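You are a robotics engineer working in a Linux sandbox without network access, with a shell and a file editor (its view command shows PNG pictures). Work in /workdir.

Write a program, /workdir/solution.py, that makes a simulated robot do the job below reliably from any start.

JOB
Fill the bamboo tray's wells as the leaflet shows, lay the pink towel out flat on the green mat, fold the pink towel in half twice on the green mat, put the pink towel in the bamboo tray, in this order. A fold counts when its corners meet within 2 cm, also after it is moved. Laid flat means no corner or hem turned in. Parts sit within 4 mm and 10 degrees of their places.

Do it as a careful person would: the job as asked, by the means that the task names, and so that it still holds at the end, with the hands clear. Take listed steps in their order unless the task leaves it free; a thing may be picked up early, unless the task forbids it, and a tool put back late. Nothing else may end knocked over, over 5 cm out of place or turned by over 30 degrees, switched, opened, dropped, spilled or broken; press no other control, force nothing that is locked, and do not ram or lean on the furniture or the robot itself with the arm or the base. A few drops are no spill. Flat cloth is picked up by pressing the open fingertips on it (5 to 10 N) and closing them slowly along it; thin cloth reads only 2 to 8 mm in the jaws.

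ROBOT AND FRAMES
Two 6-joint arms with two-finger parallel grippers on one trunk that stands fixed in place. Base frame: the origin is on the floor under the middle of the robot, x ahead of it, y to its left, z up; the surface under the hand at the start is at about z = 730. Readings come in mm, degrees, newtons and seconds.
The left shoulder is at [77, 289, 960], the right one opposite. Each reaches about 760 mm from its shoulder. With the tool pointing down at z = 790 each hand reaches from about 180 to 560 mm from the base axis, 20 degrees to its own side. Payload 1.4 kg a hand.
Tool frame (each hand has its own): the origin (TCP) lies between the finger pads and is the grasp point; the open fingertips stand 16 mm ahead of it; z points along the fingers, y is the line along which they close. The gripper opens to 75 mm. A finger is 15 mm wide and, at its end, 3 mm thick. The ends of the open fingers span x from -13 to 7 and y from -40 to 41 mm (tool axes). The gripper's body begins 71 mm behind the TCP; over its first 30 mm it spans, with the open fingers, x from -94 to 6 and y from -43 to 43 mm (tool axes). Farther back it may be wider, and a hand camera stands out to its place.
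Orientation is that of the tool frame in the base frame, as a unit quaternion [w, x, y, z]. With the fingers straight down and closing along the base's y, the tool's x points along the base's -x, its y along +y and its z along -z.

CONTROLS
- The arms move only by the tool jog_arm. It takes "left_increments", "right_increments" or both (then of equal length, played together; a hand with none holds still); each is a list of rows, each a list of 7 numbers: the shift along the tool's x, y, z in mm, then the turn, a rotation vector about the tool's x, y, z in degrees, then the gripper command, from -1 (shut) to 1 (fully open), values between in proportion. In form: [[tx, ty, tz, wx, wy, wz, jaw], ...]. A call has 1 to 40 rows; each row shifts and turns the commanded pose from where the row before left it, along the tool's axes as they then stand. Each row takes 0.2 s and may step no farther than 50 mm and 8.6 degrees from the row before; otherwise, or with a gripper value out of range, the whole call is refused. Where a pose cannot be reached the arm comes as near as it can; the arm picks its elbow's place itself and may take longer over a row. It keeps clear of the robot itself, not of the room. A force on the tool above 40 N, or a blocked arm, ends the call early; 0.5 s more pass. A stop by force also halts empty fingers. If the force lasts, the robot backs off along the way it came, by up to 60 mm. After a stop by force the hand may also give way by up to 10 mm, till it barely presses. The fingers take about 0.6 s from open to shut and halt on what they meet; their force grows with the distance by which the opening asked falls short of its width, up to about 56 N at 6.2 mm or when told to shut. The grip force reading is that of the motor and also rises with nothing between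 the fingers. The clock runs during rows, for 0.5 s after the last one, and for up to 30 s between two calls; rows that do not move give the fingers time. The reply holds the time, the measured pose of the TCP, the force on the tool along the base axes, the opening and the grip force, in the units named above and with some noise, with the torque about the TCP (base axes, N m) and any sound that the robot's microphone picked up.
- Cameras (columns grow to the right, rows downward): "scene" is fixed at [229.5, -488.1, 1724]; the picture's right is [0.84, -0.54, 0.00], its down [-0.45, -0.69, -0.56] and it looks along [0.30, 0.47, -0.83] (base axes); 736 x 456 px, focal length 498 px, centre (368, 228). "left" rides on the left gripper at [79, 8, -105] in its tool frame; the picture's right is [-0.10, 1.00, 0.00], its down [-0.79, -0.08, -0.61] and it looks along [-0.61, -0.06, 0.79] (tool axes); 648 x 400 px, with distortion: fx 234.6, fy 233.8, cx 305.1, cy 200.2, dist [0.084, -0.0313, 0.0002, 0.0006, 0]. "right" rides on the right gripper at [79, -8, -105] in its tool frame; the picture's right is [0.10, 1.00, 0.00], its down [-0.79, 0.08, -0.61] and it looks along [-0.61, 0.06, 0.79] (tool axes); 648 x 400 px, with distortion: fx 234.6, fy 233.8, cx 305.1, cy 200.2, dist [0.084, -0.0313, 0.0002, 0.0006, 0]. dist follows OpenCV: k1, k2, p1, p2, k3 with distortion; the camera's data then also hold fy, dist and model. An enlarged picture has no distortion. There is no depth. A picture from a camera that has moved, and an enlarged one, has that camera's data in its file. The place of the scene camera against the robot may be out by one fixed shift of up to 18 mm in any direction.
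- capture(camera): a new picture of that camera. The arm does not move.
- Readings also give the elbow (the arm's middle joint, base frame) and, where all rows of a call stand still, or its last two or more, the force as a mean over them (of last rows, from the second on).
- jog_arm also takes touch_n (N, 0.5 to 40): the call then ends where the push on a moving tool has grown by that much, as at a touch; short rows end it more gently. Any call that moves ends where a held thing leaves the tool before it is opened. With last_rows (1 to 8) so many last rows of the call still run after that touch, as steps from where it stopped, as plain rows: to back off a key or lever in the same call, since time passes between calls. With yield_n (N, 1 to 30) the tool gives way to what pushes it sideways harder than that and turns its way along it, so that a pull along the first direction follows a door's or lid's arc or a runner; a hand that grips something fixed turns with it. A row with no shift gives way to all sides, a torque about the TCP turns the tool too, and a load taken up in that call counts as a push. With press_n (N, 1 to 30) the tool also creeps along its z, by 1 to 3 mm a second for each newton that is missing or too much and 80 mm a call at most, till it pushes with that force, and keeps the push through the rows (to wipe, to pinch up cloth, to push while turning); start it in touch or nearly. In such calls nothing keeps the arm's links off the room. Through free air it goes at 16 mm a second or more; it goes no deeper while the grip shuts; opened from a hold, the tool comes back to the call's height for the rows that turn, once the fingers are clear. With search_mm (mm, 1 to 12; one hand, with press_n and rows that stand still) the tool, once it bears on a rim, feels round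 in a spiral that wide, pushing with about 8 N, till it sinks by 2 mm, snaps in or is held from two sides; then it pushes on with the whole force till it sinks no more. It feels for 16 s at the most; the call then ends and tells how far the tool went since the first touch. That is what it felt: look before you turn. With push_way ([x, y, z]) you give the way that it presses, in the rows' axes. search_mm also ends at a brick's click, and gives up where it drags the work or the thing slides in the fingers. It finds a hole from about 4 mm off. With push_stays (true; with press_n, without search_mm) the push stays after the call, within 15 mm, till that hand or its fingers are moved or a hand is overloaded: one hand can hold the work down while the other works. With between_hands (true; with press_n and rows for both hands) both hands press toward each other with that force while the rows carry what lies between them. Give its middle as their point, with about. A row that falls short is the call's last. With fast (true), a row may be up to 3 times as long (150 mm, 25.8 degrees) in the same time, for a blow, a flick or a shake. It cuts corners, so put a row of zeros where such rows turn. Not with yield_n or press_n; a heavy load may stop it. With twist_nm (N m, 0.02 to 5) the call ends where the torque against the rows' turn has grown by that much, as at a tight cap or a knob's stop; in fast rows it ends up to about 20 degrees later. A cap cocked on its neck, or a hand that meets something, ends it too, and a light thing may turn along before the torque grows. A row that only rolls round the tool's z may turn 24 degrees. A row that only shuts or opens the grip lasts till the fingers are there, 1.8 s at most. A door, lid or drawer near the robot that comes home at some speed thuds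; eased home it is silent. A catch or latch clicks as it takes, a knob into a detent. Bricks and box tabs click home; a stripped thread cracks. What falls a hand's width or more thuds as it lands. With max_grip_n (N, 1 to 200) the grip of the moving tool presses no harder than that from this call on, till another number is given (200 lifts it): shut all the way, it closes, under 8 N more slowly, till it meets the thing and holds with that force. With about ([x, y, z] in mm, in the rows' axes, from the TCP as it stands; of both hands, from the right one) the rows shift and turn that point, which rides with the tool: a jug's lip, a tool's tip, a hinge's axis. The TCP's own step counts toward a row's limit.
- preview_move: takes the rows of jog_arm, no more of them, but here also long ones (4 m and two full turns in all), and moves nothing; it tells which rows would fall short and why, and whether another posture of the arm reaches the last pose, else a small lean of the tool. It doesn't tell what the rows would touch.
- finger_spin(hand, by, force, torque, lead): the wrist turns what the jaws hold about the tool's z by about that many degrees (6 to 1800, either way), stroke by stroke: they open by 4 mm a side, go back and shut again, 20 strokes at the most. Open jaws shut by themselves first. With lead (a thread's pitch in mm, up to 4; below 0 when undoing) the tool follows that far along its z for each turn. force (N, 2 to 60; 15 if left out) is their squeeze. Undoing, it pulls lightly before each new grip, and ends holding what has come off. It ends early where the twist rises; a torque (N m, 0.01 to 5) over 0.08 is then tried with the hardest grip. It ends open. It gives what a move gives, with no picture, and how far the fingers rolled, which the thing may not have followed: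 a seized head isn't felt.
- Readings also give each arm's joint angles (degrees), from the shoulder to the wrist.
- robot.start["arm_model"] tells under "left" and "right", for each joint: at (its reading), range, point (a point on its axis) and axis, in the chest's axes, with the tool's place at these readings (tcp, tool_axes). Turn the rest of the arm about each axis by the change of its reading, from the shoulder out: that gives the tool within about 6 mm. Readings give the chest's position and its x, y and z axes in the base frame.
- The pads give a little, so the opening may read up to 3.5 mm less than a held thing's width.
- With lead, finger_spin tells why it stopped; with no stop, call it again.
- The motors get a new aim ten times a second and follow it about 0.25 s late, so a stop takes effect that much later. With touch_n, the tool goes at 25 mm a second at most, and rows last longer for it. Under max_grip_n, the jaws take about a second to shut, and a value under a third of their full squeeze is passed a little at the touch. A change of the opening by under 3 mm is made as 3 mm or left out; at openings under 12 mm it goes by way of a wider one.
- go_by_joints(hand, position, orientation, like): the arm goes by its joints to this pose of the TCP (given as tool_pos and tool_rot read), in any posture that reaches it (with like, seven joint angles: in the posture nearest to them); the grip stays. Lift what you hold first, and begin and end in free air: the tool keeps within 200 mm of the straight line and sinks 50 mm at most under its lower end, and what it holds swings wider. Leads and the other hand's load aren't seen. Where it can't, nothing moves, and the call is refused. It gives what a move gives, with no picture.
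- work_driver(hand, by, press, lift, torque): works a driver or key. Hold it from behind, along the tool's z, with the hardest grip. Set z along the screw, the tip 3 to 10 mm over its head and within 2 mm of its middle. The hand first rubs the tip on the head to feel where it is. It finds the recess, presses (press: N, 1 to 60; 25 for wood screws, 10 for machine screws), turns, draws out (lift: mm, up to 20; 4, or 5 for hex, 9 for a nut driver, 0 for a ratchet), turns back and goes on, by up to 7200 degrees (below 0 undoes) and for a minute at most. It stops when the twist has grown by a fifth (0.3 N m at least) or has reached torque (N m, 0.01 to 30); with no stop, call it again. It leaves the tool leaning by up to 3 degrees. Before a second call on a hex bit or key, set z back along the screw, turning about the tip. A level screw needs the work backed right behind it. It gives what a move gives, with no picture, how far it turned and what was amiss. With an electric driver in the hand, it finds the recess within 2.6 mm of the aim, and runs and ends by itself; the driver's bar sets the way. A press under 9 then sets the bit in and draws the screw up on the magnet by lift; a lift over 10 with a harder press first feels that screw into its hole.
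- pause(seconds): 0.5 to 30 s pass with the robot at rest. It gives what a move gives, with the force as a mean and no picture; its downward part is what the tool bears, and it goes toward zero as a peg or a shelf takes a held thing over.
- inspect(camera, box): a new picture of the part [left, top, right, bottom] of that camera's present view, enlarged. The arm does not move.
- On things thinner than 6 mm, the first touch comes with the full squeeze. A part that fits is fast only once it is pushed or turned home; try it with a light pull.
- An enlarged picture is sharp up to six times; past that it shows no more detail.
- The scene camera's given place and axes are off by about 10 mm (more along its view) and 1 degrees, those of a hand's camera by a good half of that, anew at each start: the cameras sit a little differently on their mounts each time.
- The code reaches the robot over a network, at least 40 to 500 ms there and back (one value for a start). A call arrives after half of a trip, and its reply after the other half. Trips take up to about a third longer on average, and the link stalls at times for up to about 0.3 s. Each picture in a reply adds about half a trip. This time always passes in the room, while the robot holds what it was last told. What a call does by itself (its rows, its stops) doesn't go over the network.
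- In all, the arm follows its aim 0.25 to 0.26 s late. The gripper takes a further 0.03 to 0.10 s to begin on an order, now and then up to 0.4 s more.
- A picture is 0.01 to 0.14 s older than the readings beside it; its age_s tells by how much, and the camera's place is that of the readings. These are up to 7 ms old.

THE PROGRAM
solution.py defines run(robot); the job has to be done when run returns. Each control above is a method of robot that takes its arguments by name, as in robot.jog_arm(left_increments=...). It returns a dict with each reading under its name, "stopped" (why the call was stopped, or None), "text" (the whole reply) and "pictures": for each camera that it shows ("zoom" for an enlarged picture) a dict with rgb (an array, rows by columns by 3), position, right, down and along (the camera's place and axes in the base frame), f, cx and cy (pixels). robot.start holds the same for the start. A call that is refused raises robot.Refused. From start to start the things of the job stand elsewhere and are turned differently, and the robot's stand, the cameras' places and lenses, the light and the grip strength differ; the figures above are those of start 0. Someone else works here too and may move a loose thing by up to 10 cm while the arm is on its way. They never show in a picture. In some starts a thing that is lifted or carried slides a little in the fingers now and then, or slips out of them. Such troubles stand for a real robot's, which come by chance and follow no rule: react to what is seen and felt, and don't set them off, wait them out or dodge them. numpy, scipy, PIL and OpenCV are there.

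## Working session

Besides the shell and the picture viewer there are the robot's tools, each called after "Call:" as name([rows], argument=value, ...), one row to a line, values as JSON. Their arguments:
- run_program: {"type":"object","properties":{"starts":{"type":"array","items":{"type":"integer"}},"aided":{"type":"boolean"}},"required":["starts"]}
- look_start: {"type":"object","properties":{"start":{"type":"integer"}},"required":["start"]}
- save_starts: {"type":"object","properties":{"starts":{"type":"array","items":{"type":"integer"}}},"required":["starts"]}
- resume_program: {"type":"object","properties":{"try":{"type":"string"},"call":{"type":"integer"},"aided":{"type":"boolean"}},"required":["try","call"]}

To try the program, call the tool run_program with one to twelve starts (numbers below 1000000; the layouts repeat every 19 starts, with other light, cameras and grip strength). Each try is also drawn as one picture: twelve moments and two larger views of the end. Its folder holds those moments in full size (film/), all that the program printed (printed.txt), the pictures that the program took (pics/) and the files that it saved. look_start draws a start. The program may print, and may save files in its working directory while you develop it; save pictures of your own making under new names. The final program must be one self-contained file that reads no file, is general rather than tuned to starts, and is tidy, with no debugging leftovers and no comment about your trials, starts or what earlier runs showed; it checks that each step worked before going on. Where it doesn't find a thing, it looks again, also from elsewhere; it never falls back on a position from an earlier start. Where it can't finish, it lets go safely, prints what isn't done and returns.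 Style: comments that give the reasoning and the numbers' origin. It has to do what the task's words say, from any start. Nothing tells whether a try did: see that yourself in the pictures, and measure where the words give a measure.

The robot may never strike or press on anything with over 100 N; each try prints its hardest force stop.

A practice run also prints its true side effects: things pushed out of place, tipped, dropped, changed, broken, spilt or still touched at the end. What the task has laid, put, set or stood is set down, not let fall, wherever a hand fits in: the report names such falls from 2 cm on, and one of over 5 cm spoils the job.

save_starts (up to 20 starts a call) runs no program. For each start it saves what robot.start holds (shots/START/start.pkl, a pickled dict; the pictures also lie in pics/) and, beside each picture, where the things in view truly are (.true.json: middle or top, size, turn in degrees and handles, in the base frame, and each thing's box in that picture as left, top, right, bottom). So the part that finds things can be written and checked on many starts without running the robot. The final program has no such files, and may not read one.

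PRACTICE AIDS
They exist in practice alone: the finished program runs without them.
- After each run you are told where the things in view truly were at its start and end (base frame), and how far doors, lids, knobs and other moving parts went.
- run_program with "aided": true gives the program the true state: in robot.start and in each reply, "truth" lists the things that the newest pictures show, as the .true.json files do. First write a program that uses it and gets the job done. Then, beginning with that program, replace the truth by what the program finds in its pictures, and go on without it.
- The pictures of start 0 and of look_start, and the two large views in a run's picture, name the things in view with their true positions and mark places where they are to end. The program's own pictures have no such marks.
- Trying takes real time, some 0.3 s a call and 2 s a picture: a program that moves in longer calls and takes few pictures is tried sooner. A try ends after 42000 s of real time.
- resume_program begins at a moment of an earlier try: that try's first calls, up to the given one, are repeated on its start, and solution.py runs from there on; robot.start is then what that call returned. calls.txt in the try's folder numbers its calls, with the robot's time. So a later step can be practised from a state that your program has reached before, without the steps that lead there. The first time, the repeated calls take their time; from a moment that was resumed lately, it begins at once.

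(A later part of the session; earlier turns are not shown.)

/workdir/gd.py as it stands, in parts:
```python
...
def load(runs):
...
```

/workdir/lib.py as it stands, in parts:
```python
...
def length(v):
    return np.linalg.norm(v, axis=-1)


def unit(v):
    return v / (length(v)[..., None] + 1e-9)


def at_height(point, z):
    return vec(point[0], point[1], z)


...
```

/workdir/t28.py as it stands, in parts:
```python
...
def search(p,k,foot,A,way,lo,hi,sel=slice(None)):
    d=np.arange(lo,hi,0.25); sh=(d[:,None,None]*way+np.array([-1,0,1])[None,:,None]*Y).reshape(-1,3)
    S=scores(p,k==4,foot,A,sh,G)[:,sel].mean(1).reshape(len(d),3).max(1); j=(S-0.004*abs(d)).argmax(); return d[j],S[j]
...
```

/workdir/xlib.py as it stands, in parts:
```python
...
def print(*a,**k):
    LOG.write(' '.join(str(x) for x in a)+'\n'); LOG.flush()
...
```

Call:
run_program(starts=[109,110,111,112,113,114,116,117,118,121,122,123], aided=true)

```text
start 109: the program ran to its end; ended at 936 s after 470 calls; force stops 0; side effects: none; picture: runs/107_start109/film.png
truly, at the start (base frame, mm): base coat bottle middle [435.0, -205.0, 772.0], turned -90.0 degrees; colour coat bottle middle [370.0, -155.0, 772.0], turned -90.0 degrees; gloss coat bottle middle [305.0, -105.0, 772.0], turned -90.0 degrees; nail oil bottle middle [440.0, -105.0, 772.0], turned -90.0 degrees; sanding block middle [300.0, -203.0, 772.0], turned -90.0 degrees; pink towel middle [470.0, 363.0, 754.0], its own corners [[526.0, 454.0, 733.0], [417.0, 374.0, 733.0], [367.0, 295.0, 733.0], [621.0, 391.0, 733.0]], 28% lying open; green mat top [510.0, 165.0, 730.0], turned 90.0 degrees; bamboo tray top [374.0, -155.0, 735.0], turned -90.0 degrees; bamboo tray middle [400.0, -155.0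, 743.0], turned -90.0 degrees; swatch stick middle [474.0, -368.0, 748.0], turned 89.0 degrees; swatch stick middle [508.0, -368.0, 748.0], turned 90.0 degrees
truly, at the end (base frame, mm): base coat bottle middle [435.0, -205.0, 772.0], turned -90.0 degrees; colour coat bottle middle [370.0, -155.0, 772.0], turned -90.0 degrees; gloss coat bottle middle [305.0, -105.0, 772.0], turned -90.0 degrees; nail oil bottle middle [440.0, -105.0, 772.0], turned -90.0 degrees; sanding block middle [300.0, -203.0, 772.0], turned -90.0 degrees; pink towel middle [360.0, 196.0, 739.0], its own corners [[254.0, 407.0, 733.0], [444.0, 58.0, 735.0], [313.0, -36.0, 733.0], [515.0, 323.0, 733.0]], 57% lying open; green mat top [510.0, 165.0, 730.0], turned 90.0 degrees; bamboo tray top [374.0, -155.0, 735.0], turned -90.0 degrees; bamboo tray middle [400.0, -155.0, 743.0], turned -90.0 degrees; leaflet middle [709.0, 50.0, 863.0], turned -84.0 degrees

start 110: the program ran to its end; ended at 992 s after 427 calls; force stops 0; side effects: none; picture: runs/107_start110/film.png
truly, at the start (base frame, mm): base coat bottle middle [435.0, -405.0, 772.0], turned -90.0 degrees; colour coat bottle middle [370.0, -355.0, 772.0], turned -90.0 degrees; gloss coat bottle middle [305.0, -305.0, 772.0], turned -90.0 degrees; nail oil bottle middle [440.0, -305.0, 772.0], turned -90.0 degrees; sanding block middle [300.0, -403.0, 772.0], turned -90.0 degrees; pink towel middle [484.0, 207.0, 755.0], its own corners [[554.0, 289.0, 733.0], [438.0, 221.0, 733.0], [368.0, 155.0, 733.0], [628.0, 228.0, 733.0]], 26% lying open; green mat top [510.0, -35.0, 730.0], turned 90.0 degrees; bamboo tray top [373.0, -355.0, 735.0], turned -90.0 degrees; swatch stick middle [474.0, -568.0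, 748.0], turned 89.0 degrees; bamboo tray middle [400.0, -355.0, 743.0], turned -90.0 degrees; swatch stick middle [508.0, -568.0, 748.0], turned 90.0 degrees; swatch stick middle [541.0, -568.0, 748.0], turned 91.0 degrees
truly, at the end (base frame, mm): base coat bottle middle [435.0, -405.0, 772.0], turned -90.0 degrees; colour coat bottle middle [370.0, -355.0, 772.0], turned -90.0 degrees; gloss coat bottle middle [305.0, -305.0, 772.0], turned -90.0 degrees; nail oil bottle middle [440.0, -305.0, 772.0], turned -90.0 degrees; sanding block middle [300.0, -403.0, 772.0], turned -90.0 degrees; pink towel middle [365.0, 152.0, 742.0], its own corners [[270.0, -50.0, 733.0], [431.0, 294.0, 733.0], [272.0, 338.0, 733.0], [306.0, 94.0, 743.0]], 40% lying open; green mat top [510.0, -35.0, 730.0], turned 90.0 degrees; bamboo tray top [373.0, -355.0, 735.0], turned -90.0 degrees; bamboo tray middle [400.0, -355.0, 743.0], turned -90.0 degrees

start 111: the program ran to its end; ended at 339 s after 193 calls; force stops 0; side effects: none; picture: runs/107_start111/film.png
truly, at the start (base frame, mm): base coat bottle middle [435.0, -255.0, 772.0], turned -90.0 degrees; colour coat bottle middle [370.0, -205.0, 772.0], turned -90.0 degrees; gloss coat bottle middle [305.0, -155.0, 772.0], turned -90.0 degrees; nail oil bottle middle [440.0, -155.0, 772.0], turned -90.0 degrees; sanding block middle [300.0, -253.0, 772.0], turned -90.0 degrees; pink towel middle [381.0, 297.0, 754.0], its own corners [[427.0, 390.0, 733.0], [326.0, 299.0, 733.0], [277.0, 234.0, 733.0], [517.0, 355.0, 736.0]], 26% lying open; green mat top [510.0, 115.0, 730.0], turned 90.0 degrees; bamboo tray top [374.0, -205.0, 735.0], turned -90.0 degrees; swatch stick middle [474.0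, -418.0, 748.0], turned 89.0 degrees; swatch stick middle [508.0, -418.0, 748.0], turned 90.0 degrees; swatch stick middle [542.0, -418.0, 748.0], turned 91.0 degrees; bamboo tray middle [400.0, -205.0, 743.0], turned -90.0 degrees; stick rest middle [560.0, -420.0, 737.0], turned -90.0 degrees; swatch stick middle [579.0, -418.0, 748.0], turned 89.0 degrees; fan stand middle [525.0, -635.0, 762.0], turned -90.0 degrees; swatch stick middle [613.0, -418.0, 748.0], turned 90.0 degrees
truly, at the end (base frame, mm): base coat bottle middle [435.0, -255.0, 772.0], turned -90.0 degrees; colour coat bottle middle [370.0, -205.0, 772.0], turned -90.0 degrees; gloss coat bottle middle [305.0, -155.0, 772.0], turned -90.0 degrees; nail oil bottle middle [440.0, -155.0, 772.0], turned -90.0 degrees; sanding block middle [300.0, -253.0, 772.0], turned -90.0 degrees; pink towel middle [347.0, 148.0, 736.0], its own corners [[283.0, 348.0, 746.0], [286.0, -60.0, 734.0], [279.0, -54.0, 733.0], [297.0, 321.0, 733.0]], 51% lying open; green mat top [510.0, 115.0, 730.0], turned 90.0 degrees; bamboo tray top [374.0, -205.0, 735.0], turned -90.0 degrees; swatch stick middle [474.0, -418.0, 748.0], turned 89.0 degrees; swatch stick middle [508.0, -418.0, 748.0], turned 90.0 degrees; bamboo tray middle [400.0, -205.0, 743.0], turned -90.0 degrees; swatch stick middle [542.0, -418.0, 748.0], turned 91.0 degrees; stick rest middle [560.0, -420.0, 737.0], turned -90.0 degrees; swatch stick middle [579.0, -418.0, 748.0], turned 89.0 degrees; swatch stick middle [613.0, -418.0, 748.0], turned 90.0 degrees; fan stand middle [525.0, -635.0, 762.0], turned -90.0 degrees

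start 112: the program ran to its end; ended at 322 s after 183 calls; force stops 0; side effects: none; picture: runs/107_start112/film.png
truly, at the start (base frame, mm): base coat bottle middle [485.0, -355.0, 772.0], turned -90.0 degrees; colour coat bottle middle [420.0, -305.0, 772.0], turned -90.0 degrees; gloss coat bottle middle [355.0, -255.0, 772.0], turned -90.0 degrees; nail oil bottle middle [490.0, -255.0, 772.0], turned -90.0 degrees; sanding block middle [350.0, -353.0, 772.0], turned -90.0 degrees; pink towel middle [507.0, 227.0, 752.0], its own corners [[587.0, 304.0, 733.0], [468.0, 242.0, 732.0], [396.0, 168.0, 733.0], [655.0, 241.0, 733.0]], 28% lying open; green mat top [560.0, 15.0, 730.0], turned 90.0 degrees; bamboo tray top [423.0, -305.0, 735.0], turned -90.0 degrees; swatch stick middle [524.0, -518.0, 748.0], turned 89.0 degrees; bamboo tray middle [450.0, -305.0, 743.0], turned -90.0 degrees; swatch stick middle [558.0, -518.0, 748.0], turned 90.0 degrees; swatch stick middle [591.0, -518.0, 748.0], turned 91.0 degrees; stick rest middle [610.0, -520.0, 737.0], turned -90.0 degrees; swatch stick middle [629.0, -518.0, 748.0], turned 89.0 degrees
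truly, at the end (base frame, mm): base coat bottle middle [485.0, -355.0, 772.0], turned -90.0 degrees; colour coat bottle middle [420.0, -305.0, 772.0], turned -90.0 degrees; gloss coat bottle middle [355.0, -255.0, 772.0], turned -90.0 degrees; nail oil bottle middle [490.0, -255.0, 772.0], turned -90.0 degrees; sanding block middle [350.0, -353.0, 772.0], turned -90.0 degrees; pink towel middle [375.0, 141.0, 737.0], its own corners [[300.0, 308.0, 737.0], [319.0, -67.0, 740.0], [326.0, -66.0, 733.0], [324.0, 345.0, 733.0]], 49% lying open; green mat top [560.0, 15.0, 730.0], turned 90.0 degrees; bamboo tray top [423.0, -305.0, 735.0], turned -90.0 degrees; bamboo tray middle [450.0, -305.0, 743.0], turned -90.0 degrees; swatch stick middle [524.0, -518.0, 748.0], turned 89.0 degrees; swatch stick middle [558.0, -518.0, 748.0], turned 90.0 degrees; swatch stick middle [591.0, -518.0, 748.0], turned 91.0 degrees

start 113: the program ran to its end; ended at 829 s after 392 calls; force stops 0; side effects: none; picture: runs/107_start113/film.png
truly, at the start (base frame, mm): base coat bottle middle [385.0, -205.0, 772.0], turned -90.0 degrees; colour coat bottle middle [320.0, -155.0, 772.0], turned -90.0 degrees; gloss coat bottle middle [255.0, -105.0, 772.0], turned -90.0 degrees; nail oil bottle middle [390.0, -105.0, 772.0], turned -90.0 degrees; sanding block middle [250.0, -203.0, 772.0], turned -90.0 degrees; pink towel middle [319.0, 370.0, 753.0], its own corners [[370.0, 462.0, 733.0], [262.0, 378.0, 732.0], [214.0, 286.0, 733.0], [482.0, 399.0, 733.0]], 31% lying open; green mat top [460.0, 165.0, 730.0], turned 90.0 degrees; bamboo tray top [324.0, -155.0, 735.0], turned -90.0 degrees; bamboo tray middle [350.0, -155.0, 743.0], turned -90.0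 degrees; swatch stick middle [424.0, -368.0, 748.0], turned 89.0 degrees; swatch stick middle [458.0, -368.0, 748.0], turned 90.0 degrees; swatch stick middle [492.0, -368.0, 748.0], turned 91.0 degrees
truly, at the end (base frame, mm): base coat bottle middle [385.0, -205.0, 772.0], turned -90.0 degrees; colour coat bottle middle [320.0, -155.0, 772.0], turned -90.0 degrees; gloss coat bottle middle [255.0, -105.0, 772.0], turned -90.0 degrees; nail oil bottle middle [390.0, -105.0, 772.0], turned -90.0 degrees; sanding block middle [250.0, -203.0, 772.0], turned -90.0 degrees; pink towel middle [307.0, 260.0, 742.0], its own corners [[369.0, 93.0, 733.0], [351.0, 363.0, 733.0], [329.0, 488.0, 736.0], [322.0, 176.0, 732.0]], 49% lying open; green mat top [460.0, 165.0, 730.0], turned 90.0 degrees; bamboo tray top [324.0, -155.0, 735.0], turned -90.0 degrees; swatch stick middle [424.0, -368.0, 748.0], turned 89.0 degrees; bamboo tray middle [350.0, -155.0, 743.0], turned -90.0 degrees; swatch stick middle [458.0, -368.0, 748.0], turned 90.0 degrees; swatch stick middle [492.0, -368.0, 748.0], turned 91.0 degrees; stick rest middle [510.0, -370.0, 737.0], turned -90.0 degrees; swatch stick middle [529.0, -368.0, 748.0], turned 89.0 degrees; fan stand middle [475.0, -585.0, 762.0], turned -90.0 degrees; swatch stick middle [563.0, -368.0, 748.0], turned 90.0 degrees

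start 114: the program ran to its end; ended at 954 s after 493 calls; force stops 0; side effects: none; picture: runs/107_start114/film.png
truly, at the start (base frame, mm): base coat bottle middle [485.0, -305.0, 772.0], turned -90.0 degrees; colour coat bottle middle [420.0, -255.0, 772.0], turned -90.0 degrees; gloss coat bottle middle [355.0, -205.0, 772.0], turned -90.0 degrees; nail oil bottle middle [490.0, -205.0, 772.0], turned -90.0 degrees; sanding block middle [350.0, -303.0, 772.0], turned -90.0 degrees; pink towel middle [453.0, 240.0, 753.0], its own corners [[498.0, 336.0, 733.0], [398.0, 247.0, 733.0], [351.0, 171.0, 733.0], [616.0, 284.0, 733.0]], 30% lying open; green mat top [560.0, 65.0, 730.0], turned 90.0 degrees; bamboo tray top [423.0, -255.0, 735.0], turned -90.0 degrees; swatch stick middle [524.0, -468.0, 748.0], turned 89.0 degrees; swatch stick middle [558.0, -468.0, 748.0], turned 90.0 degrees; bamboo tray middle [450.0, -255.0, 743.0], turned -90.0 degrees; swatch stick middle [591.0, -468.0, 748.0], turned 91.0 degrees; stick rest middle [610.0, -470.0, 737.0], turned -90.0 degrees; swatch stick middle [629.0, -468.0, 748.0], turned 89.0 degrees; fan stand middle [575.0, -685.0, 762.0], turned -90.0 degrees
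truly, at the end (base frame, mm): base coat bottle middle [485.0, -305.0, 772.0], turned -90.0 degrees; colour coat bottle middle [420.0, -255.0, 772.0], turned -90.0 degrees; gloss coat bottle middle [355.0, -205.0, 772.0], turned -90.0 degrees; nail oil bottle middle [490.0, -205.0, 772.0], turned -90.0 degrees; pink towel middle [368.0, 145.0, 737.0], its own corners [[317.0, 353.0, 733.0], [320.0, -64.0, 733.0], [310.0, -61.0, 736.0], [311.0, 353.0, 741.0]], 50% lying open; green mat top [560.0, 65.0, 730.0], turned 90.0 degrees; bamboo tray top [423.0, -255.0, 735.0], turned -90.0 degrees; bamboo tray middle [450.0, -255.0, 743.0], turned -90.0 degrees; leaflet middle [779.0, -26.0, 863.0], turned -80.0 degrees; swatch stick middle [524.0, -468.0, 748.0], turned 89.0 degrees; swatch stick middle [558.0, -468.0, 748.0], turned 90.0 degrees

start 116: the program ran to its end; ended at 849 s after 355 calls; force stops 0; side effects: none; picture: runs/107_start116/film.png
truly, at the start (base frame, mm): base coat bottle middle [435.0, -405.0, 772.0], turned -90.0 degrees; colour coat bottle middle [370.0, -355.0, 772.0], turned -90.0 degrees; gloss coat bottle middle [305.0, -305.0, 772.0], turned -90.0 degrees; nail oil bottle middle [440.0, -305.0, 772.0], turned -90.0 degrees; sanding block middle [300.0, -403.0, 772.0], turned -90.0 degrees; pink towel middle [510.0, 143.0, 754.0], its own corners [[581.0, 228.0, 733.0], [466.0, 157.0, 733.0], [403.0, 98.0, 735.0], [661.0, 161.0, 738.0]], 28% lying open; green mat top [510.0, -35.0, 730.0], turned 90.0 degrees; bamboo tray top [373.0, -355.0, 735.0], turned -90.0 degrees; bamboo tray middle [400.0, -355.0, 743.0], turned -90.0 degrees; swatch stick middle [474.0, -568.0, 748.0], turned 89.0 degrees
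truly, at the end (base frame, mm): base coat bottle middle [435.0, -405.0, 772.0], turned -90.0 degrees; colour coat bottle middle [370.0, -355.0, 772.0], turned -90.0 degrees; gloss coat bottle middle [305.0, -305.0, 772.0], turned -90.0 degrees; nail oil bottle middle [440.0, -305.0, 772.0], turned -90.0 degrees; sanding block middle [300.0, -403.0, 772.0], turned -90.0 degrees; pink towel middle [333.0, 96.0, 744.0], its own corners [[345.0, 294.0, 733.0], [275.0, -35.0, 737.0], [338.0, 58.0, 733.0], [357.0, 264.0, 733.0]], 38% lying open; green mat top [510.0, -35.0, 730.0], turned 90.0 degrees; bamboo tray top [373.0, -355.0, 735.0], turned -90.0 degrees; bamboo tray middle [400.0, -355.0, 743.0], turned -90.0 degrees; swatch stick middle [474.0, -568.0, 748.0], turned 89.0 degrees; swatch stick middle [508.0, -568.0, 748.0], turned 90.0 degrees; swatch stick middle [541.0, -568.0, 748.0], turned 91.0 degrees; leaflet middle [699.0, -78.0, 863.0], turned -85.0 degrees; stick rest middle [560.0, -570.0, 737.0], turned -90.0 degrees; swatch stick middle [579.0, -568.0, 748.0], turned 89.0 degrees

start 117: the program ran to its end; ended at 997 s after 460 calls; force stops 0; side effects: none; picture: runs/107_start117/film.png
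truly, at the start (base frame, mm): base coat bottle middle [485.0, -405.0, 772.0], turned -90.0 degrees; colour coat bottle middle [420.0, -355.0, 772.0], turned -90.0 degrees; gloss coat bottle middle [355.0, -305.0, 772.0], turned -90.0 degrees; nail oil bottle middle [490.0, -305.0, 772.0], turned -90.0 degrees; sanding block middle [350.0, -403.0, 772.0], turned -90.0 degrees; pink towel middle [564.0, 188.0, 754.0], its own corners [[634.0, 271.0, 733.0], [517.0, 205.0, 734.0], [454.0, 159.0, 733.0], [714.0, 190.0, 733.0]], 27% lying open; green mat top [560.0, -35.0, 730.0], turned 90.0 degrees; bamboo tray top [423.0, -355.0, 735.0], turned -90.0 degrees; swatch stick middle [524.0, -568.0, 748.0], turned 89.0 degrees; bamboo tray middle [450.0, -355.0, 743.0], turned -90.0 degrees; swatch stick middle [558.0, -568.0, 748.0], turned 90.0 degrees; swatch stick middle [591.0, -568.0, 748.0], turned 91.0 degrees
truly, at the end (base frame, mm): base coat bottle middle [485.0, -405.0, 772.0], turned -90.0 degrees; colour coat bottle middle [420.0, -355.0, 772.0], turned -90.0 degrees; gloss coat bottle middle [355.0, -305.0, 772.0], turned -90.0 degrees; nail oil bottle middle [490.0, -305.0, 772.0], turned -90.0 degrees; sanding block middle [350.0, -403.0, 772.0], turned -90.0 degrees; pink towel middle [356.0, 138.0, 738.0], its own corners [[278.0, 339.0, 733.0], [296.0, -34.0, 738.0], [297.0, -56.0, 759.0], [299.0, 332.0, 741.0]], 50% lying open; green mat top [560.0, -35.0, 730.0], turned 90.0 degrees; bamboo tray top [423.0, -355.0, 735.0], turned -90.0 degrees; bamboo tray middle [450.0, -355.0, 743.0], turned -90.0 degrees; swatch stick middle [524.0, -568.0, 748.0], turned 89.0 degrees; swatch stick middle [558.0, -568.0, 748.0], turned 90.0 degrees; swatch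 stick middle [591.0, -568.0, 748.0], turned 91.0 degrees

start 118: the program ran to its end; ended at 664 s after 326 calls; force stops 0; side effects: none; picture: runs/107_start118/film.png
truly, at the start (base frame, mm): base coat bottle middle [378.0, -283.0, 772.0], turned -175.0 degrees; colour coat bottle middle [422.0, -214.0, 772.0], turned -175.0 degrees; gloss coat bottle middle [466.0, -145.0, 772.0], turned -175.0 degrees; nail oil bottle middle [478.0, -279.0, 772.0], turned -175.0 degrees; sanding block middle [368.0, -149.0, 772.0], turned -175.0 degrees; pink towel middle [493.0, 240.0, 751.0], its own corners [[572.0, 317.0, 733.0], [453.0, 256.0, 732.0], [382.0, 179.0, 733.0], [642.0, 247.0, 733.0]], 29% lying open; green mat top [510.0, 15.0, 730.0], turned 90.0 degrees; bamboo tray top [423.0, -218.0, 735.0], turned -175.0 degrees; swatch stick middle [474.0, -518.0, 748.0], turned 89.0 degrees; swatch stick middle [508.0, -518.0, 748.0], turned 90.0 degrees; bamboo tray middle [425.0, -244.0, 743.0], turned -175.0 degrees; swatch stick middle [541.0, -518.0, 748.0], turned 91.0 degrees; stick rest middle [560.0, -520.0, 737.0], turned -90.0 degrees; swatch stick middle [579.0, -518.0, 748.0], turned 89.0 degrees; swatch stick middle [613.0, -518.0, 748.0], turned 90.0 degrees; leaflet middle [724.0, 47.0, 863.0], turned -103.0 degrees
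truly, at the end (base frame, mm): base coat bottle middle [378.0, -283.0, 772.0], turned -175.0 degrees; colour coat bottle middle [422.0, -214.0, 772.0], turned -175.0 degrees; gloss coat bottle middle [466.0, -145.0, 772.0], turned -175.0 degrees; nail oil bottle middle [478.0, -279.0, 772.0], turned -175.0 degrees; sanding block middle [368.0, -149.0, 772.0], turned -175.0 degrees; pink towel middle [376.0, 162.0, 736.0], its own corners [[253.0, -20.0, 733.0], [310.0, 364.0, 761.0], [467.0, 378.0, 733.0], [522.0, -37.0, 737.0]], 81% lying open; green mat top [510.0, 15.0, 730.0], turned 90.0 degrees; bamboo tray top [423.0, -218.0, 735.0], turned -175.0 degrees; bamboo tray middle [425.0, -244.0, 743.0], turned -175.0 degrees; leaflet middle [724.0, 47.0, 863.0], turned -103.0 degrees

start 121: the program ran to its end; ended at 688 s after 358 calls; force stops 0; side effects: none; picture: runs/107_start121/film.png
truly, at the start (base frame, mm): base coat bottle middle [501.0, -246.0, 772.0], turned -76.0 degrees; colour coat bottle middle [426.0, -213.0, 772.0], turned -76.0 degrees; gloss coat bottle middle [351.0, -181.0, 772.0], turned -76.0 degrees; nail oil bottle middle [481.0, -148.0, 772.0], turned -76.0 degrees; sanding block middle [370.0, -277.0, 772.0], turned -76.0 degrees; pink towel middle [501.0, 299.0, 754.0], its own corners [[580.0, 365.0, 733.0], [453.0, 321.0, 733.0], [381.0, 274.0, 733.0], [647.0, 277.0, 737.0]], 26% lying open; green mat top [560.0, 65.0, 730.0], turned 90.0 degrees; bamboo tray top [429.0, -213.0, 735.0], turned -76.0 degrees; swatch stick middle [524.0, -468.0, 748.0], turned 89.0 degrees; swatch stick middle [558.0, -468.0, 748.0], turned 90.0 degrees; swatch stick middle [591.0, -468.0, 748.0], turned 91.0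 degrees; bamboo tray middle [455.0, -206.0, 743.0], turned -76.0 degrees; stick rest middle [610.0, -470.0, 737.0], turned -90.0 degrees; swatch stick middle [629.0, -468.0, 748.0], turned 89.0 degrees; fan stand middle [575.0, -685.0, 762.0], turned -90.0 degrees
truly, at the end (base frame, mm): base coat bottle middle [501.0, -246.0, 772.0], turned -76.0 degrees; colour coat bottle middle [426.0, -213.0, 772.0], turned -76.0 degrees; gloss coat bottle middle [351.0, -181.0, 772.0], turned -76.0 degrees; nail oil bottle middle [481.0, -148.0, 772.0], turned -76.0 degrees; pink towel middle [488.0, 171.0, 737.0], its own corners [[492.0, 19.0, 733.0], [576.0, 399.0, 733.0], [312.0, 313.0, 740.0], [491.0, -61.0, 735.0]], 71% lying open; green mat top [560.0, 65.0, 730.0], turned 90.0 degrees; bamboo tray top [429.0, -213.0, 735.0], turned -76.0 degrees; leaflet middle [802.0, -81.0, 863.0], turned -83.0 degrees; bamboo tray middle [455.0, -206.0, 743.0], turned -76.0 degrees

start 122: the program ran to its end; ended at 951 s after 436 calls; force stops 0; side effects: none; picture: runs/107_start122/film.png
truly, at the start (base frame, mm): base coat bottle middle [435.0, -128.0, 772.0], turned 161.0 degrees; colour coat bottle middle [504.0, -82.0, 772.0], turned 161.0 degrees; gloss coat bottle middle [572.0, -37.0, 772.0], turned 161.0 degrees; nail oil bottle middle [528.0, -165.0, 772.0], turned 161.0 degrees; sanding block middle [481.0, -1.0, 772.0], turned 161.0 degrees; pink towel middle [535.0, 327.0, 752.0], its own corners [[610.0, 407.0, 733.0], [486.0, 353.0, 734.0], [418.0, 314.0, 733.0], [690.0, 313.0, 734.0]], 29% lying open; green mat top [560.0, 115.0, 730.0], turned 90.0 degrees; bamboo tray top [503.0, -86.0, 735.0], turned 161.0 degrees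; swatch stick middle [524.0, -418.0, 748.0], turned 89.0 degrees; swatch stick middle [558.0, -418.0, 748.0], turned 90.0 degrees; swatch stick middle [592.0, -418.0, 748.0], turned 91.0 degrees; stick rest middle [610.0, -420.0, 737.0], turned -90.0 degrees; swatch stick middle [629.0, -418.0, 748.0], turned 89.0 degrees; bamboo tray middle [494.0, -111.0, 743.0], turned 161.0 degrees; fan stand middle [575.0, -635.0, 762.0], turned -90.0 degrees; swatch stick middle [663.0, -418.0, 748.0], turned 90.0 degrees
truly, at the end (base frame, mm): base coat bottle middle [435.0, -128.0, 772.0], turned 161.0 degrees; colour coat bottle middle [504.0, -82.0, 772.0], turned 161.0 degrees; gloss coat bottle middle [572.0, -37.0, 772.0], turned 161.0 degrees; nail oil bottle middle [528.0, -165.0, 772.0], turned 161.0 degrees; sanding block middle [481.0, -1.0, 772.0], turned 161.0 degrees; pink towel middle [425.0, 333.0, 733.0], its own corners [[553.0, 125.0, 740.0], [553.0, 541.0, 733.0], [283.0, 529.0, 733.0], [282.0, 133.0, 735.0]], 98% lying open; green mat top [560.0, 115.0, 730.0], turned 90.0 degrees; bamboo tray top [503.0, -86.0, 735.0], turned 161.0 degrees; bamboo tray middle [494.0, -111.0, 743.0], turned 161.0 degrees

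start 123: the program ran to its end; ended at 810 s after 364 calls; force stops 0; side effects: none; picture: runs/107_start123/film.png
truly, at the start (base frame, mm): base coat bottle middle [435.0, -355.0, 772.0], turned -90.0 degrees; colour coat bottle middle [370.0, -305.0, 772.0], turned -90.0 degrees; gloss coat bottle middle [305.0, -255.0, 772.0], turned -90.0 degrees; nail oil bottle middle [440.0, -255.0, 772.0], turned -90.0 degrees; sanding block middle [300.0, -353.0, 772.0], turned -90.0 degrees; pink towel middle [430.0, 200.0, 755.0], its own corners [[479.0, 296.0, 733.0], [383.0, 202.0, 733.0], [327.0, 128.0, 733.0], [563.0, 257.0, 733.0]], 27% lying open; green mat top [510.0, 15.0, 730.0], turned 90.0 degrees; bamboo tray top [373.0, -305.0, 735.0], turned -90.0 degrees; bamboo tray middle [400.0, -305.0, 743.0], turned -90.0 degrees
truly, at the end (base frame, mm): base coat bottle middle [435.0, -355.0, 772.0], turned -90.0 degrees; colour coat bottle middle [370.0, -305.0, 772.0], turned -90.0 degrees; gloss coat bottle middle [305.0, -255.0, 772.0], turned -90.0 degrees; nail oil bottle middle [440.0, -255.0, 772.0], turned -90.0 degrees; sanding block middle [300.0, -353.0, 772.0], turned -90.0 degrees; pink towel middle [339.0, 112.0, 737.0], its own corners [[256.0, 293.0, 734.0], [304.0, -95.0, 739.0], [306.0, -104.0, 733.0], [247.0, 287.0, 733.0]], 49% lying open; green mat top [510.0, 15.0, 730.0], turned 90.0 degrees; bamboo tray top [373.0, -305.0, 735.0], turned -90.0 degrees; bamboo tray middle [400.0, -305.0, 743.0], turned -90.0 degrees; swatch stick middle [474.0, -518.0, 748.0], turned 89.0 degrees; swatch stick middle [508.0, -518.0, 748.0], turned 90.0 degrees; swatch stick middle [541.0, -518.0, 748.0], turned 91.0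 degrees; stick rest middle [560.0, -520.0, 737.0], turned -90.0 degrees; swatch stick middle [579.0, -518.0, 748.0], turned 89.0 degrees; swatch stick middle [613.0, -518.0, 748.0], turned 90.0 degrees
```

```bash
cd /workdir && python qs.py 107 | cut -c1-260; cat > t95.py <<'E'
import pickle,glob,numpy as np
from lib import *
np.set_printoptions(suppress=True,linewidth=200,precision=0)
rows=[]
for f in sorted(glob.glob('runs/107_*/samp.pkl')):
    for k,d in enumerate(pickle.load(open(f,'rb'))):
        if d is None: continue
        B,S,here,far,out,hem=(d[x] for x in('B','S','here','far','out','hem')); o=here[np.argsort(B[here,2])]; A=np.stack([out,-hem]).T
        r=dict(run=f[14:17],k=k,e=d['e'],op=d['opening'],drag=(S[far]-B[far]).mean(0)@out,inb=(B[o[0]]-d['t0'])@A,int=(B[o[1]]-d['t0'])@A,w0=d['w0'],w1=d.get('w1',0),lens=min(d['lens']),z=B[o,2]-730)
        if 'H' in d: r['hb'],r['ht']=length(d['H'][o[0]]-d['t1']),length(d['H'][o[1]]-d['t1'])
        rows.append(r)
if __name__=='__main__':
  print(len(rows))
  for r in sorted([r for r in rows if r['lens']>405 and r['z'].max()<14],key=lambda r:r['op']): print(r['run'],r['k'],r['e'],f"op{r['op']:.0f} bot{r['inb']} top{r['int']} drag {r['drag']:.0f} w {r['w0']:.1f} {r['w1']:.1f} h {r.get('hb',0):.0f} {r.get('ht',0):.0f} L{r['lens']:.0f}")
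E
python t95.py
```

```text
7_109 32 T 61 O 116* |F 2,-4 4,-7 O 62 O 59 I 63 H 50 H 69 H 50 O 52 I
7_110 30 T 57 O 113* |F 3,-6 6,-5 O 58 I 60 H 39 H 39 I 53 O 74 74 I
7_111 29 T 61 O 115* |F 5,-6 6,-5
7_112 33 T 73 O 114* |F 2,-7 4,-6
7_113 35 T 66 O 112 114* |F 2,-5 7,0 O 54 I 61 O 66 Islip 49 H
7_114 34 T 55 O 104 O 113* |F 2,-5 5,-6 O 64 I 75 77 O 79 H 79 I 112* |F
7_116 34 T 61 O 112 O 115* |F 5,-5 7,-6 O 63 I 68 O 83 O(100,100) 65 Islip 38 T 37 H
7_117 31 T 66 O 112 O 113* |F 1,-4 3,-3 O 64 O 63 I 74 O 77 I 111* |F -1,-7 1,-14
7_118 34 T 59 O 112 O(27,50) 113* |F 2,-8 4,-9 O 59 I 57 H 47 H 50 H 49 H 51 I
7_121 30 T 64 O 114* |F 2,-5 5,-6 O 59 I 62 O 64 H 38 T 38 I 65 O 81
7_122 34 T 63 O 114* I 115* 114* |F -13,-8 -10,-6 O(27,50) 62 I 63 H 49 I 56 O 116* I
7_123 29 T 57 O 113* |F 2,-7 6,0
75
112 1 1 op38 bot[36. 41.] top[36. 49.] drag 15 w 3.8 3.8 h 84 50 L409
110 1 1 op38 bot[27. 43.] top[31. 49.] drag 9 w 4.0 3.7 h 143 51 L411
123 3 1 op38 bot[23. 43.] top[22. 51.] drag 5 w 7.2 4.2 h 70 50 L410
111 0 -1 op39 bot[30. 46.] top[24. 51.] drag 13 w 4.6 4.1 h 55 50 L414
116 0 -1 op39 bot[33. 39.] top[26. 45.] drag 9 w 5.4 5.1 h 141 49 L415
121 0 -1 op39 bot[37. 48.] top[33. 54.] drag 16 w 7.4 7.1 h 63 58 L413
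113 4 -1 op40 bot[28. 54.] top[30. 47.] drag 9 w 8.1 7.5 h 57 50 L407
123 0 -1 op40 bot[29. 50.] top[23. 50.] drag 12 w 7.0 6.4 h 65 55 L413
122 1 1 op40 bot[33. 45.] top[20. 52.] drag 13 w 4.1 3.8 h 142 50 L412
117 7 1 op40 bot[24. 44.] top[32. 53.] drag 5 w 6.1 3.8 h 139 46 L411
109 7 1 op41 bot[31. 40.] top[35. 44.] drag 16 w 8.2 7.4 h 47 47 L414
123 5 1 op42 bot[28. 48.] top[26. 45.] drag 6 w 6.7 6.2 h 45 46 L408
114 6 -1 op42 bot[35. 45.] top[29. 53.] drag 10 w 5.3 4.8 h 60 62 L415
114 3 1 op42 bot[36. 41.] top[34. 56.] drag 4 w 7.8 6.7 h 48 51 L406
123 4 -1 op44 bot[34. 44.] top[28. 25.] drag 7 w 8.2 7.7 h 51 29 L406
123 13 1 op44 bot[14. 45.] top[23. 54.] drag 6 w 8.6 8.2 h 40 49 L406
123 6 -1 op45 bot[27. 56.] top[22. 51.] drag 13 w 8.3 7.8 h 64 55 L409
123 14 -1 op45 bot[31. 42.] top[22. 48.] drag 13 w 7.4 7.2 h 50 51 L411
117 0 -1 op45 bot[39. 47.] top[36. 50.] drag 17 w 8.1 7.8 h 64 59 L415
123 7 1 op46 bot[28. 49.] top[35. 43.] drag 12 w 6.4 4.2 h 50 44 L410
117 1 1 op46 bot[32. 45.] top[33. 48.] drag 11 w 8.4 7.8 h 46 48 L407
114 7 1 op47 bot[24. 48.] top[26. 46.] drag 4 w 10.6 10.1 h 44 40 L410
117 2 -1 op48 bot[39. 43.] top[36. 46.] drag 13 w 7.8 7.5 h 56 50 L408
110 0 -1 op48 bot[36. 45.] top[30. 50.] drag 8 w 7.8 7.4 h 50 53 L414
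114 0 -1 op48 bot[40. 39.] top[35. 45.] drag 18 w 9.2 8.0 h 56 53 L413
109 5 1 op49 bot[34. 48.] top[38. 53.] drag 17 w 8.2 7.4 h 51 57 L412
123 1 1 op49 bot[33. 40.] top[34. 47.] drag 15 w 7.8 7.4 h 43 48 L411
116 1 1 op49 bot[38. 48.] top[38. 54.] drag 16 w 8.1 7.8 h 56 56 L412
113 3 1 op50 bot[28. 42.] top[24. 46.] drag 9 w 4.8 4.8 h 40 53 L408
122 0 -1 op51 bot[13. 45.] top[23. 52.] drag 10 w 8.6 7.8 h 46 52 L413
118 1 1 op51 bot[34. 40.] top[35. 49.] drag 17 w 9.6 8.5 h 45 52 L412
109 4 -1 op52 bot[28. 40.] top[24. 44.] drag 11 w 7.8 7.0 h 44 46 L410
114 5 1 op53 bot[21. 50.] top[24. 51.] drag 5 w 7.4 6.7 h 43 50 L409
114 8 -1 op54 bot[39. 45.] top[36. 47.] drag 17 w 8.3 7.5 h 53 52 L411
113 5 1 op54 bot[33. 53.] top[34. 53.] drag 17 w 9.0 8.4 h 55 49 L411
109 6 -1 op55 bot[23. 45.] top[30. 40.] drag 6 w 8.2 7.8 h 46 33 L408
109 0 -1 op55 bot[34. 47.] top[30. 54.] drag 23 w 8.6 8.2 h 56 60 L416
117 5 1 op56 bot[33. 45.] top[36. 56.] drag 13 w 9.0 8.1 h 49 55 L408
114 4 -1 op56 bot[39. 44.] top[32. 53.] drag 10 w 9.5 7.4 h 49 53 L412
```

```bash
cd /workdir && cat > t96.py <<'E'
import re,glob,sys,numpy as np
rows=[]
for r in sys.argv[1:]:
  for f in sorted(glob.glob(f'runs/{r}_*/log.txt')):
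    L=[l for l in open(f).read().split('\n')]; area=None; cur=None; shut={}
    for l in L:
        m=re.search(r'SHEET \d area (\d+)',l)
        if m:
            a=int(m[1])
            if cur and 'wh' in cur: cur['after']=a; rows.append(cur)
            cur=None; area=a; shut={}
        m=re.search(r'PINCH (\w+) shut .*? w ([\d.]+)',l)
        if m: shut.setdefault(m[1],[]).append(float(m[2]))
        m=re.search(r'SPREAD (\w+) \S+ (.*)',l)
        if m: cur=dict(run=f[5:8]+'_'+f[14:-8],n=l.split()[0],before=area,out=m[1]=='True',ins=m[2],shut=dict(shut))
        m=re.search(r'SPAN hang \S+ \(([\d.]+),.*?\) \(([\d.]+),',l)
        if m and cur: cur['wh']=(float(m[1]),float(m[2]))
        m=re.search(r'TOWEL hang (\[\[.*?\]\])',l)
        if m and cur: cur['z']=sorted(c[2]-730 for c in eval(m[1]))
if __name__=='__main__':
  print(len(rows))
  mx=lambda r:max(r['shut']['left'][-1],r['shut']['right'][-1])
  for nm,key in(('shut',mx),('hang',lambda r:max(r['wh']))):
    for lo,hi in((0,4.2),(4.2,4.6),(4.6,5),(5,5.5),(5.5,6.5),(6.5,7.5),(7.5,20)):
        s=[r for r in rows if lo<key(r)<=hi and r['before']<95]
        print(nm,lo,hi,len(s),'>100:',sum(r['after']>100 for r in s),'75-100:',sum(75<r['after']<=100 for r in s),'<=75',sum(r['after']<=75 for r in s))
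  for r in rows:
    if r['run'][:3]=='107' and r['before']<95: print(r['run'],r['n'],r['before'],'O' if r['out'] else 'I',r['after'],r['shut'],r['wh'],r.get('z'))
E
python t96.py 104 105 106 107
```

```text
236
shut 0 4.2 113 >100: 66 75-100: 21 <=75 26
shut 4.2 4.6 8 >100: 4 75-100: 1 <=75 3
shut 4.6 5 22 >100: 5 75-100: 2 <=75 15
shut 5 5.5 12 >100: 6 75-100: 0 <=75 6
shut 5.5 6.5 16 >100: 5 75-100: 3 <=75 8
shut 6.5 7.5 17 >100: 3 75-100: 7 <=75 7
shut 7.5 20 7 >100: 0 75-100: 0 <=75 7
hang 0 4.2 129 >100: 70 75-100: 26 <=75 33
hang 4.2 4.6 25 >100: 10 75-100: 1 <=75 14
hang 4.6 5 13 >100: 2 75-100: 2 <=75 9
hang 5 5.5 10 >100: 3 75-100: 2 <=75 5
hang 5.5 6.5 7 >100: 2 75-100: 2 <=75 3
hang 6.5 7.5 8 >100: 2 75-100: 1 <=75 5
hang 7.5 20 3 >100: 0 75-100: 0 <=75 3
107_109 #73 61 O 116 {'left': [3.5], 'right': [0.0, 3.5]} (3.5, 3.5) [45, 78, 276, 293]
107_109 #274 51 O 62 {'left': [3.5], 'right': [3.5]} (3.1, 3.1) [152, 155, 192, 192]
107_109 #301 62 O 59 {'left': [2.7], 'right': [3.1]} (2.7, 3.1) [150, 181, 200, 218]
107_109 #329 59 I 63 {'left': [3.1], 'right': [4.7]} (3.1, 4.7) [83, 277, 279, 286]
107_110 #65 57 O 113 {'left': [3.7], 'right': [4.0]} (3.7, 3.7) [43, 70, 276, 289]
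107_110 #215 52 O 58 {'left': [4.7], 'right': [4.0]} (4.3, 3.7) [167, 183, 199, 246]
107_110 #242 58 I 60 {'left': [4.3], 'right': [7.8]} (4.3, 7.4) [280, 280, 280, 294]
107_110 #322 39 I 53 {'left': [4.7], 'right': [4.0]} (3.1, 3.7) [73, 156, 279, 307]
107_110 #350 53 O 74 {'left': [3.1], 'right': [2.5]} (3.1, 2.2) [105, 216, 256, 269]
107_111 #73 61 O 115 {'left': [0.3, 4.1], 'right': [2.4]} (3.8, 2.4) [46, 61, 277, 319]
107_112 #65 73 O 114 {'left': [4.2], 'right': [4.5]} (3.8, 3.8) [33, 40, 282, 290]
107_113 #64 66 O 112 {'left': [3.9], 'right': [3.3]} (3.9, 3.3) [60, 66, 271, 277]
107_113 #280 53 O 54 {'left': [3.3], 'right': [3.6]} (3.3, 3.6) [153, 165, 196, 201]
107_113 #308 54 I 61 {'left': [8.7], 'right': [6.9]} (4.5, 4.8) [267, 280, 281, 283]
107_113 #336 61 O 66 {'left': [3.3], 'right': [6.6]} (3.3, 3.9) [151, 155, 232, 234]
107_114 #74 55 O 104 {'left': [3.7], 'right': [0.0, 4.8]} (3.5, 4.5) [55, 58, 280, 291]
107_114 #314 52 O 64 {'left': [2.8], 'right': [3.3]} (2.7, 3.2) [122, 155, 210, 256]
107_114 #340 64 I 75 {'left': [4.2], 'right': [4.9]} (3.0, 4.6) [65, 270, 274, 292]
107_114 #410 77 O 79 {'left': [2.4], 'right': [3.4]} (2.4, 3.3) [82, 141, 239, 279]
107_114 #456 79 I 112 {'left': [3.6], 'right': [3.0]} (3.5, 2.8) [33, 69, 270, 282]
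107_116 #63 61 O 112 {'left': [2.7], 'right': [5.1]} (2.4, 2.4) [60, 70, 278, 279]
107_116 #188 53 O 63 {'left': [4.2], 'right': [4.8]} (3.9, 4.5) [147, 156, 207, 215]
107_116 #217 63 I 68 {'left': [3.3], 'right': [5.1]} (3.0, 4.5) [47, 272, 274, 280]
107_116 #244 68 O 83 {'left': [4.2], 'right': [3.6]} (3.3, 3.3) [36, 136, 218, 272]
107_116 #275 83 O 65 {'left': [3.6], 'right': [4.2]} (3.6, 3.9) [38, 151, 203, 206]
107_117 #63 66 O 112 {'left': [2.9], 'right': [2.9]} (2.6, 2.9) [39, 71, 279, 280]
107_117 #197 52 O 64 {'left': [4.9], 'right': [2.3]} (4.6, 2.3) [130, 179, 206, 207]
107_117 #224 64 O 63 {'left': [5.2], 'right': [6.4]} (4.6, 4.6) [156, 159, 224, 235]
107_117 #252 63 I 74 {'left': [4.1], 'right': [3.2]} (4.1, 3.2) [201, 270, 289, 297]
107_117 #280 74 O 77 {'left': [3.5], 'right': [6.7]} (3.5, 6.4) [74, 139, 249, 292]
107_117 #308 77 I 111 {'left': [4.1], 'right': [2.9]} (3.8, 2.9) [35, 75, 283, 284]
107_118 #65 59 O 112 {'left': [3.3], 'right': [2.6]} (3.0, 2.6) [39, 52, 278, 279]
107_118 #190 55 O 59 {'left': [5.5], 'right': [3.0]} (5.2, 3.0) [147, 203, 217, 227]
107_118 #216 59 I 57 {'left': [4.1], 'right': [2.2]} (3.7, 2.2) [67, 276, 280, 284]
107_121 #64 64 O 114 {'left': [3.6], 'right': [3.1]} (3.2, 2.9) [43, 52, 277, 282]
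107_121 #141 53 O 59 {'left': [4.5], 'right': [5.7]} (4.2, 5.0) [166, 207, 218, 228]
107_121 #168 59 I 62 {'left': [3.1], 'right': [5.7]} (2.9, 5.6) [78, 274, 277, 279]
107_121 #199 62 O 64 {'left': [5.0], 'right': [3.4]} (2.8, 3.2) [150, 154, 211, 238]
107_121 #269 38 I 65 {'left': [3.5], 'right': [5.0]} (3.2, 4.8) [76, 275, 288, 295]
107_121 #308 65 O 81 {'left': [0.0, 3.6], 'right': [6.9]} (3.6, 3.9) [65, 175, 251, 277]
107_122 #65 63 O 114 {'left': [3.0], 'right': [3.5]} (2.7, 3.2) [39, 42, 275, 279]
107_122 #268 53 O 62 {'left': [5.4], 'right': [3.5]} (5.4, 3.0) [132, 174, 192, 213]
107_122 #300 62 I 63 {'left': [3.2], 'right': [3.8]} (2.7, 3.5) [77, 84, 281, 290]
107_122 #363 49 I 56 {'left': [0.0, 0.0, 7.0], 'right': [3.0]} (4.9, 2.7) [70, 198, 280, 282]
107_122 #401 56 O 116 {'left': [0.0, 5.9], 'right': [2.4]} (5.4, 2.2) [35, 48, 275, 304]
107_123 #63 57 O 113 {'left': [4.6], 'right': [6.2]} (4.5, 3.7) [56, 72, 275, 281]
```

```bash
cd /workdir && cat > t97.py <<'E'
import pickle,numpy as np,itertools,sys
from lib import *
np.set_printoptions(suppress=True,linewidth=200,precision=2)
R=pickle.load(open('flips.pkl','rb')); rows=[]
for d in R:
    if d['run'][:3]=='104' or d['back']: continue
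    B,S,E,U=(d[k][d['idx']] for k in 'BSEU'); al=unit(at_height(B[0]+B[1]-B[2]-B[3],0)); A=np.stack([al,np.cross(al,Z)]).T
    out=lambda P:np.array([(P[:2]@A)[:,0].max(),(P[:2]@A)[:,1].min()])
    q=(U-U[0])@A
    if abs(q[3,0]-q[2,0])>30 or abs(q[1]).max()>20 or abs((B[2]-B[3])@A).max()>20: continue
    rows.append(dict(run=d['run'],te=d['te']@A-out(E),D=out(E)-d['t0']@A,L=(U@A)-out(U),drag=(out(B)-out(E)),ins=d['t0']@A-(B[2:]@A).min(0),f1=(B[2]-B[3])@A,q=q,we=d['we'],w0=d['w0'],late=out(U)-out(E)))
g=lambda k:np.array([r[k] for r in rows])
te,D,L,dr,ins,f1=map(g,('te','D','L','drag','ins','f1'))
print(len(rows),'D',D.mean(0),D.std(0),'te',te.mean(0),te.std(0),'drag',dr.mean(0),dr.std(0),'ins',ins.mean(0),ins.std(0))
def fit(y,names,**X):
    M=np.c_[np.ones(len(y)),np.column_stack([X[n]-X[n].mean() for n in names])]; w=np.ones(len(y))
    for _ in range(10):
        b=np.linalg.lstsq(M*w[:,None],y*w,rcond=None)[0]; r=y-M@b; w=1/np.sqrt(1+(r/6)**2)
    return f"{dict(zip(['c']+names,b.round(2).tolist()))} sd {y.std():.1f} -> {r.std():.1f} mad {1.48*np.median(abs(r)):.1f}"
X=dict(te=te[:,0],tx=te[:,1],D=D[:,0],Dx=D[:,1],dr=dr[:,0],drx=dr[:,1],ins=ins[:,0],insx=ins[:,1],f1=f1[:,0],f1x=f1[:,1],we=g('we'),w0=g('w0'))
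if __name__=='__main__':
  for nm,y in(('L3a',L[:,2,0]),('L4a',L[:,3,0]),('gap',L[:,2,0]-L[:,3,0])):
    for names in(['te'],['D'],['te','D'],['te','dr','ins'],['te','D','we','w0','insx','f1']): print(nm,fit(y,names,**X))
  for nm,y in(('L3x',L[:,2,1]),('L4x',L[:,3,1])):
    for names in(['tx'],['tx','D'],['tx','D','insx'],['tx','D','insx','drx','f1x']): print(nm,fit(y,names,**X))
E
python t97.py
```

```text
84 D [367.2  -57.77] [4.88 3.96] te [-51.49  58.65] [6.13 4.69] drag [16.96  6.67] [5.23 2.49] ins [32.41 50.63] [2.75 4.43]
L3a {'c': 8.79, 'te': 1.54} sd 14.7 -> 12.9 mad 4.2
L3a {'c': 9.26, 'D': -1.94} sd 14.7 -> 12.9 mad 7.3
L3a {'c': 8.88, 'te': 1.12, 'D': -0.65} sd 14.7 -> 12.5 mad 4.2
L3a {'c': 8.38, 'te': 0.96, 'dr': 0.76, 'ins': -0.31} sd 14.7 -> 12.8 mad 4.3
L3a {'c': 8.63, 'te': 1.2, 'D': -0.54, 'we': 0.88, 'w0': -0.01, 'insx': 0.01, 'f1': -0.39} sd 14.7 -> 12.5 mad 4.2
L4a {'c': -6.6, 'te': 1.23} sd 14.2 -> 13.7 mad 3.7
L4a {'c': -5.87, 'D': -1.38} sd 14.2 -> 13.3 mad 4.7
L4a {'c': -5.95, 'te': 0.81, 'D': -0.66} sd 14.2 -> 13.4 mad 3.4
L4a {'c': -6.38, 'te': 1.04, 'dr': 0.35, 'ins': 0.42} sd 14.2 -> 13.7 mad 3.8
L4a {'c': -6.01, 'te': 0.79, 'D': -0.7, 'we': -0.14, 'w0': 0.12, 'insx': 0.08, 'f1': 0.13} sd 14.2 -> 13.4 mad 3.3
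gap {'c': 14.93, 'te': 0.43} sd 5.2 -> 4.5 mad 5.0
gap {'c': 15.31, 'D': -0.47} sd 5.2 -> 4.7 mad 5.9
gap {'c': 15.02, 'te': 0.36, 'D': -0.11} sd 5.2 -> 4.5 mad 5.0
gap {'c': 14.96, 'te': 0.01, 'dr': 0.4, 'ins': -0.95} sd 5.2 -> 3.7 mad 4.1
gap {'c': 14.96, 'te': 0.36, 'D': 0.0, 'we': 1.24, 'w0': -1.2, 'insx': -0.14, 'f1': -0.59} sd 5.2 -> 4.2 mad 4.8
L3x {'c': 5.43, 'tx': 0.58} sd 5.9 -> 5.3 mad 5.4
L3x {'c': 5.99, 'tx': 0.63, 'D': -0.29} sd 5.9 -> 5.3 mad 5.1
L3x {'c': 6.19, 'tx': 0.91, 'D': -0.24, 'insx': -0.45} sd 5.9 -> 5.0 mad 4.7
L3x {'c': 6.11, 'tx': 0.84, 'D': -0.13, 'insx': -0.33, 'drx': 0.45, 'f1x': -0.22} sd 5.9 -> 5.0 mad 4.2
L4x {'c': 10.54, 'tx': 0.75} sd 6.7 -> 5.7 mad 6.4
L4x {'c': 11.04, 'tx': 0.86, 'D': -0.37} sd 6.7 -> 5.9 mad 5.3
L4x {'c': 11.02, 'tx': 1.09, 'D': -0.28, 'insx': -0.36} sd 6.7 -> 5.8 mad 5.5
L4x {'c': 10.98, 'tx': 1.08, 'D': -0.06, 'insx': -0.74, 'drx': 0.12, 'f1x': -1.13} sd 6.7 -> 4.8 mad 3.9
```

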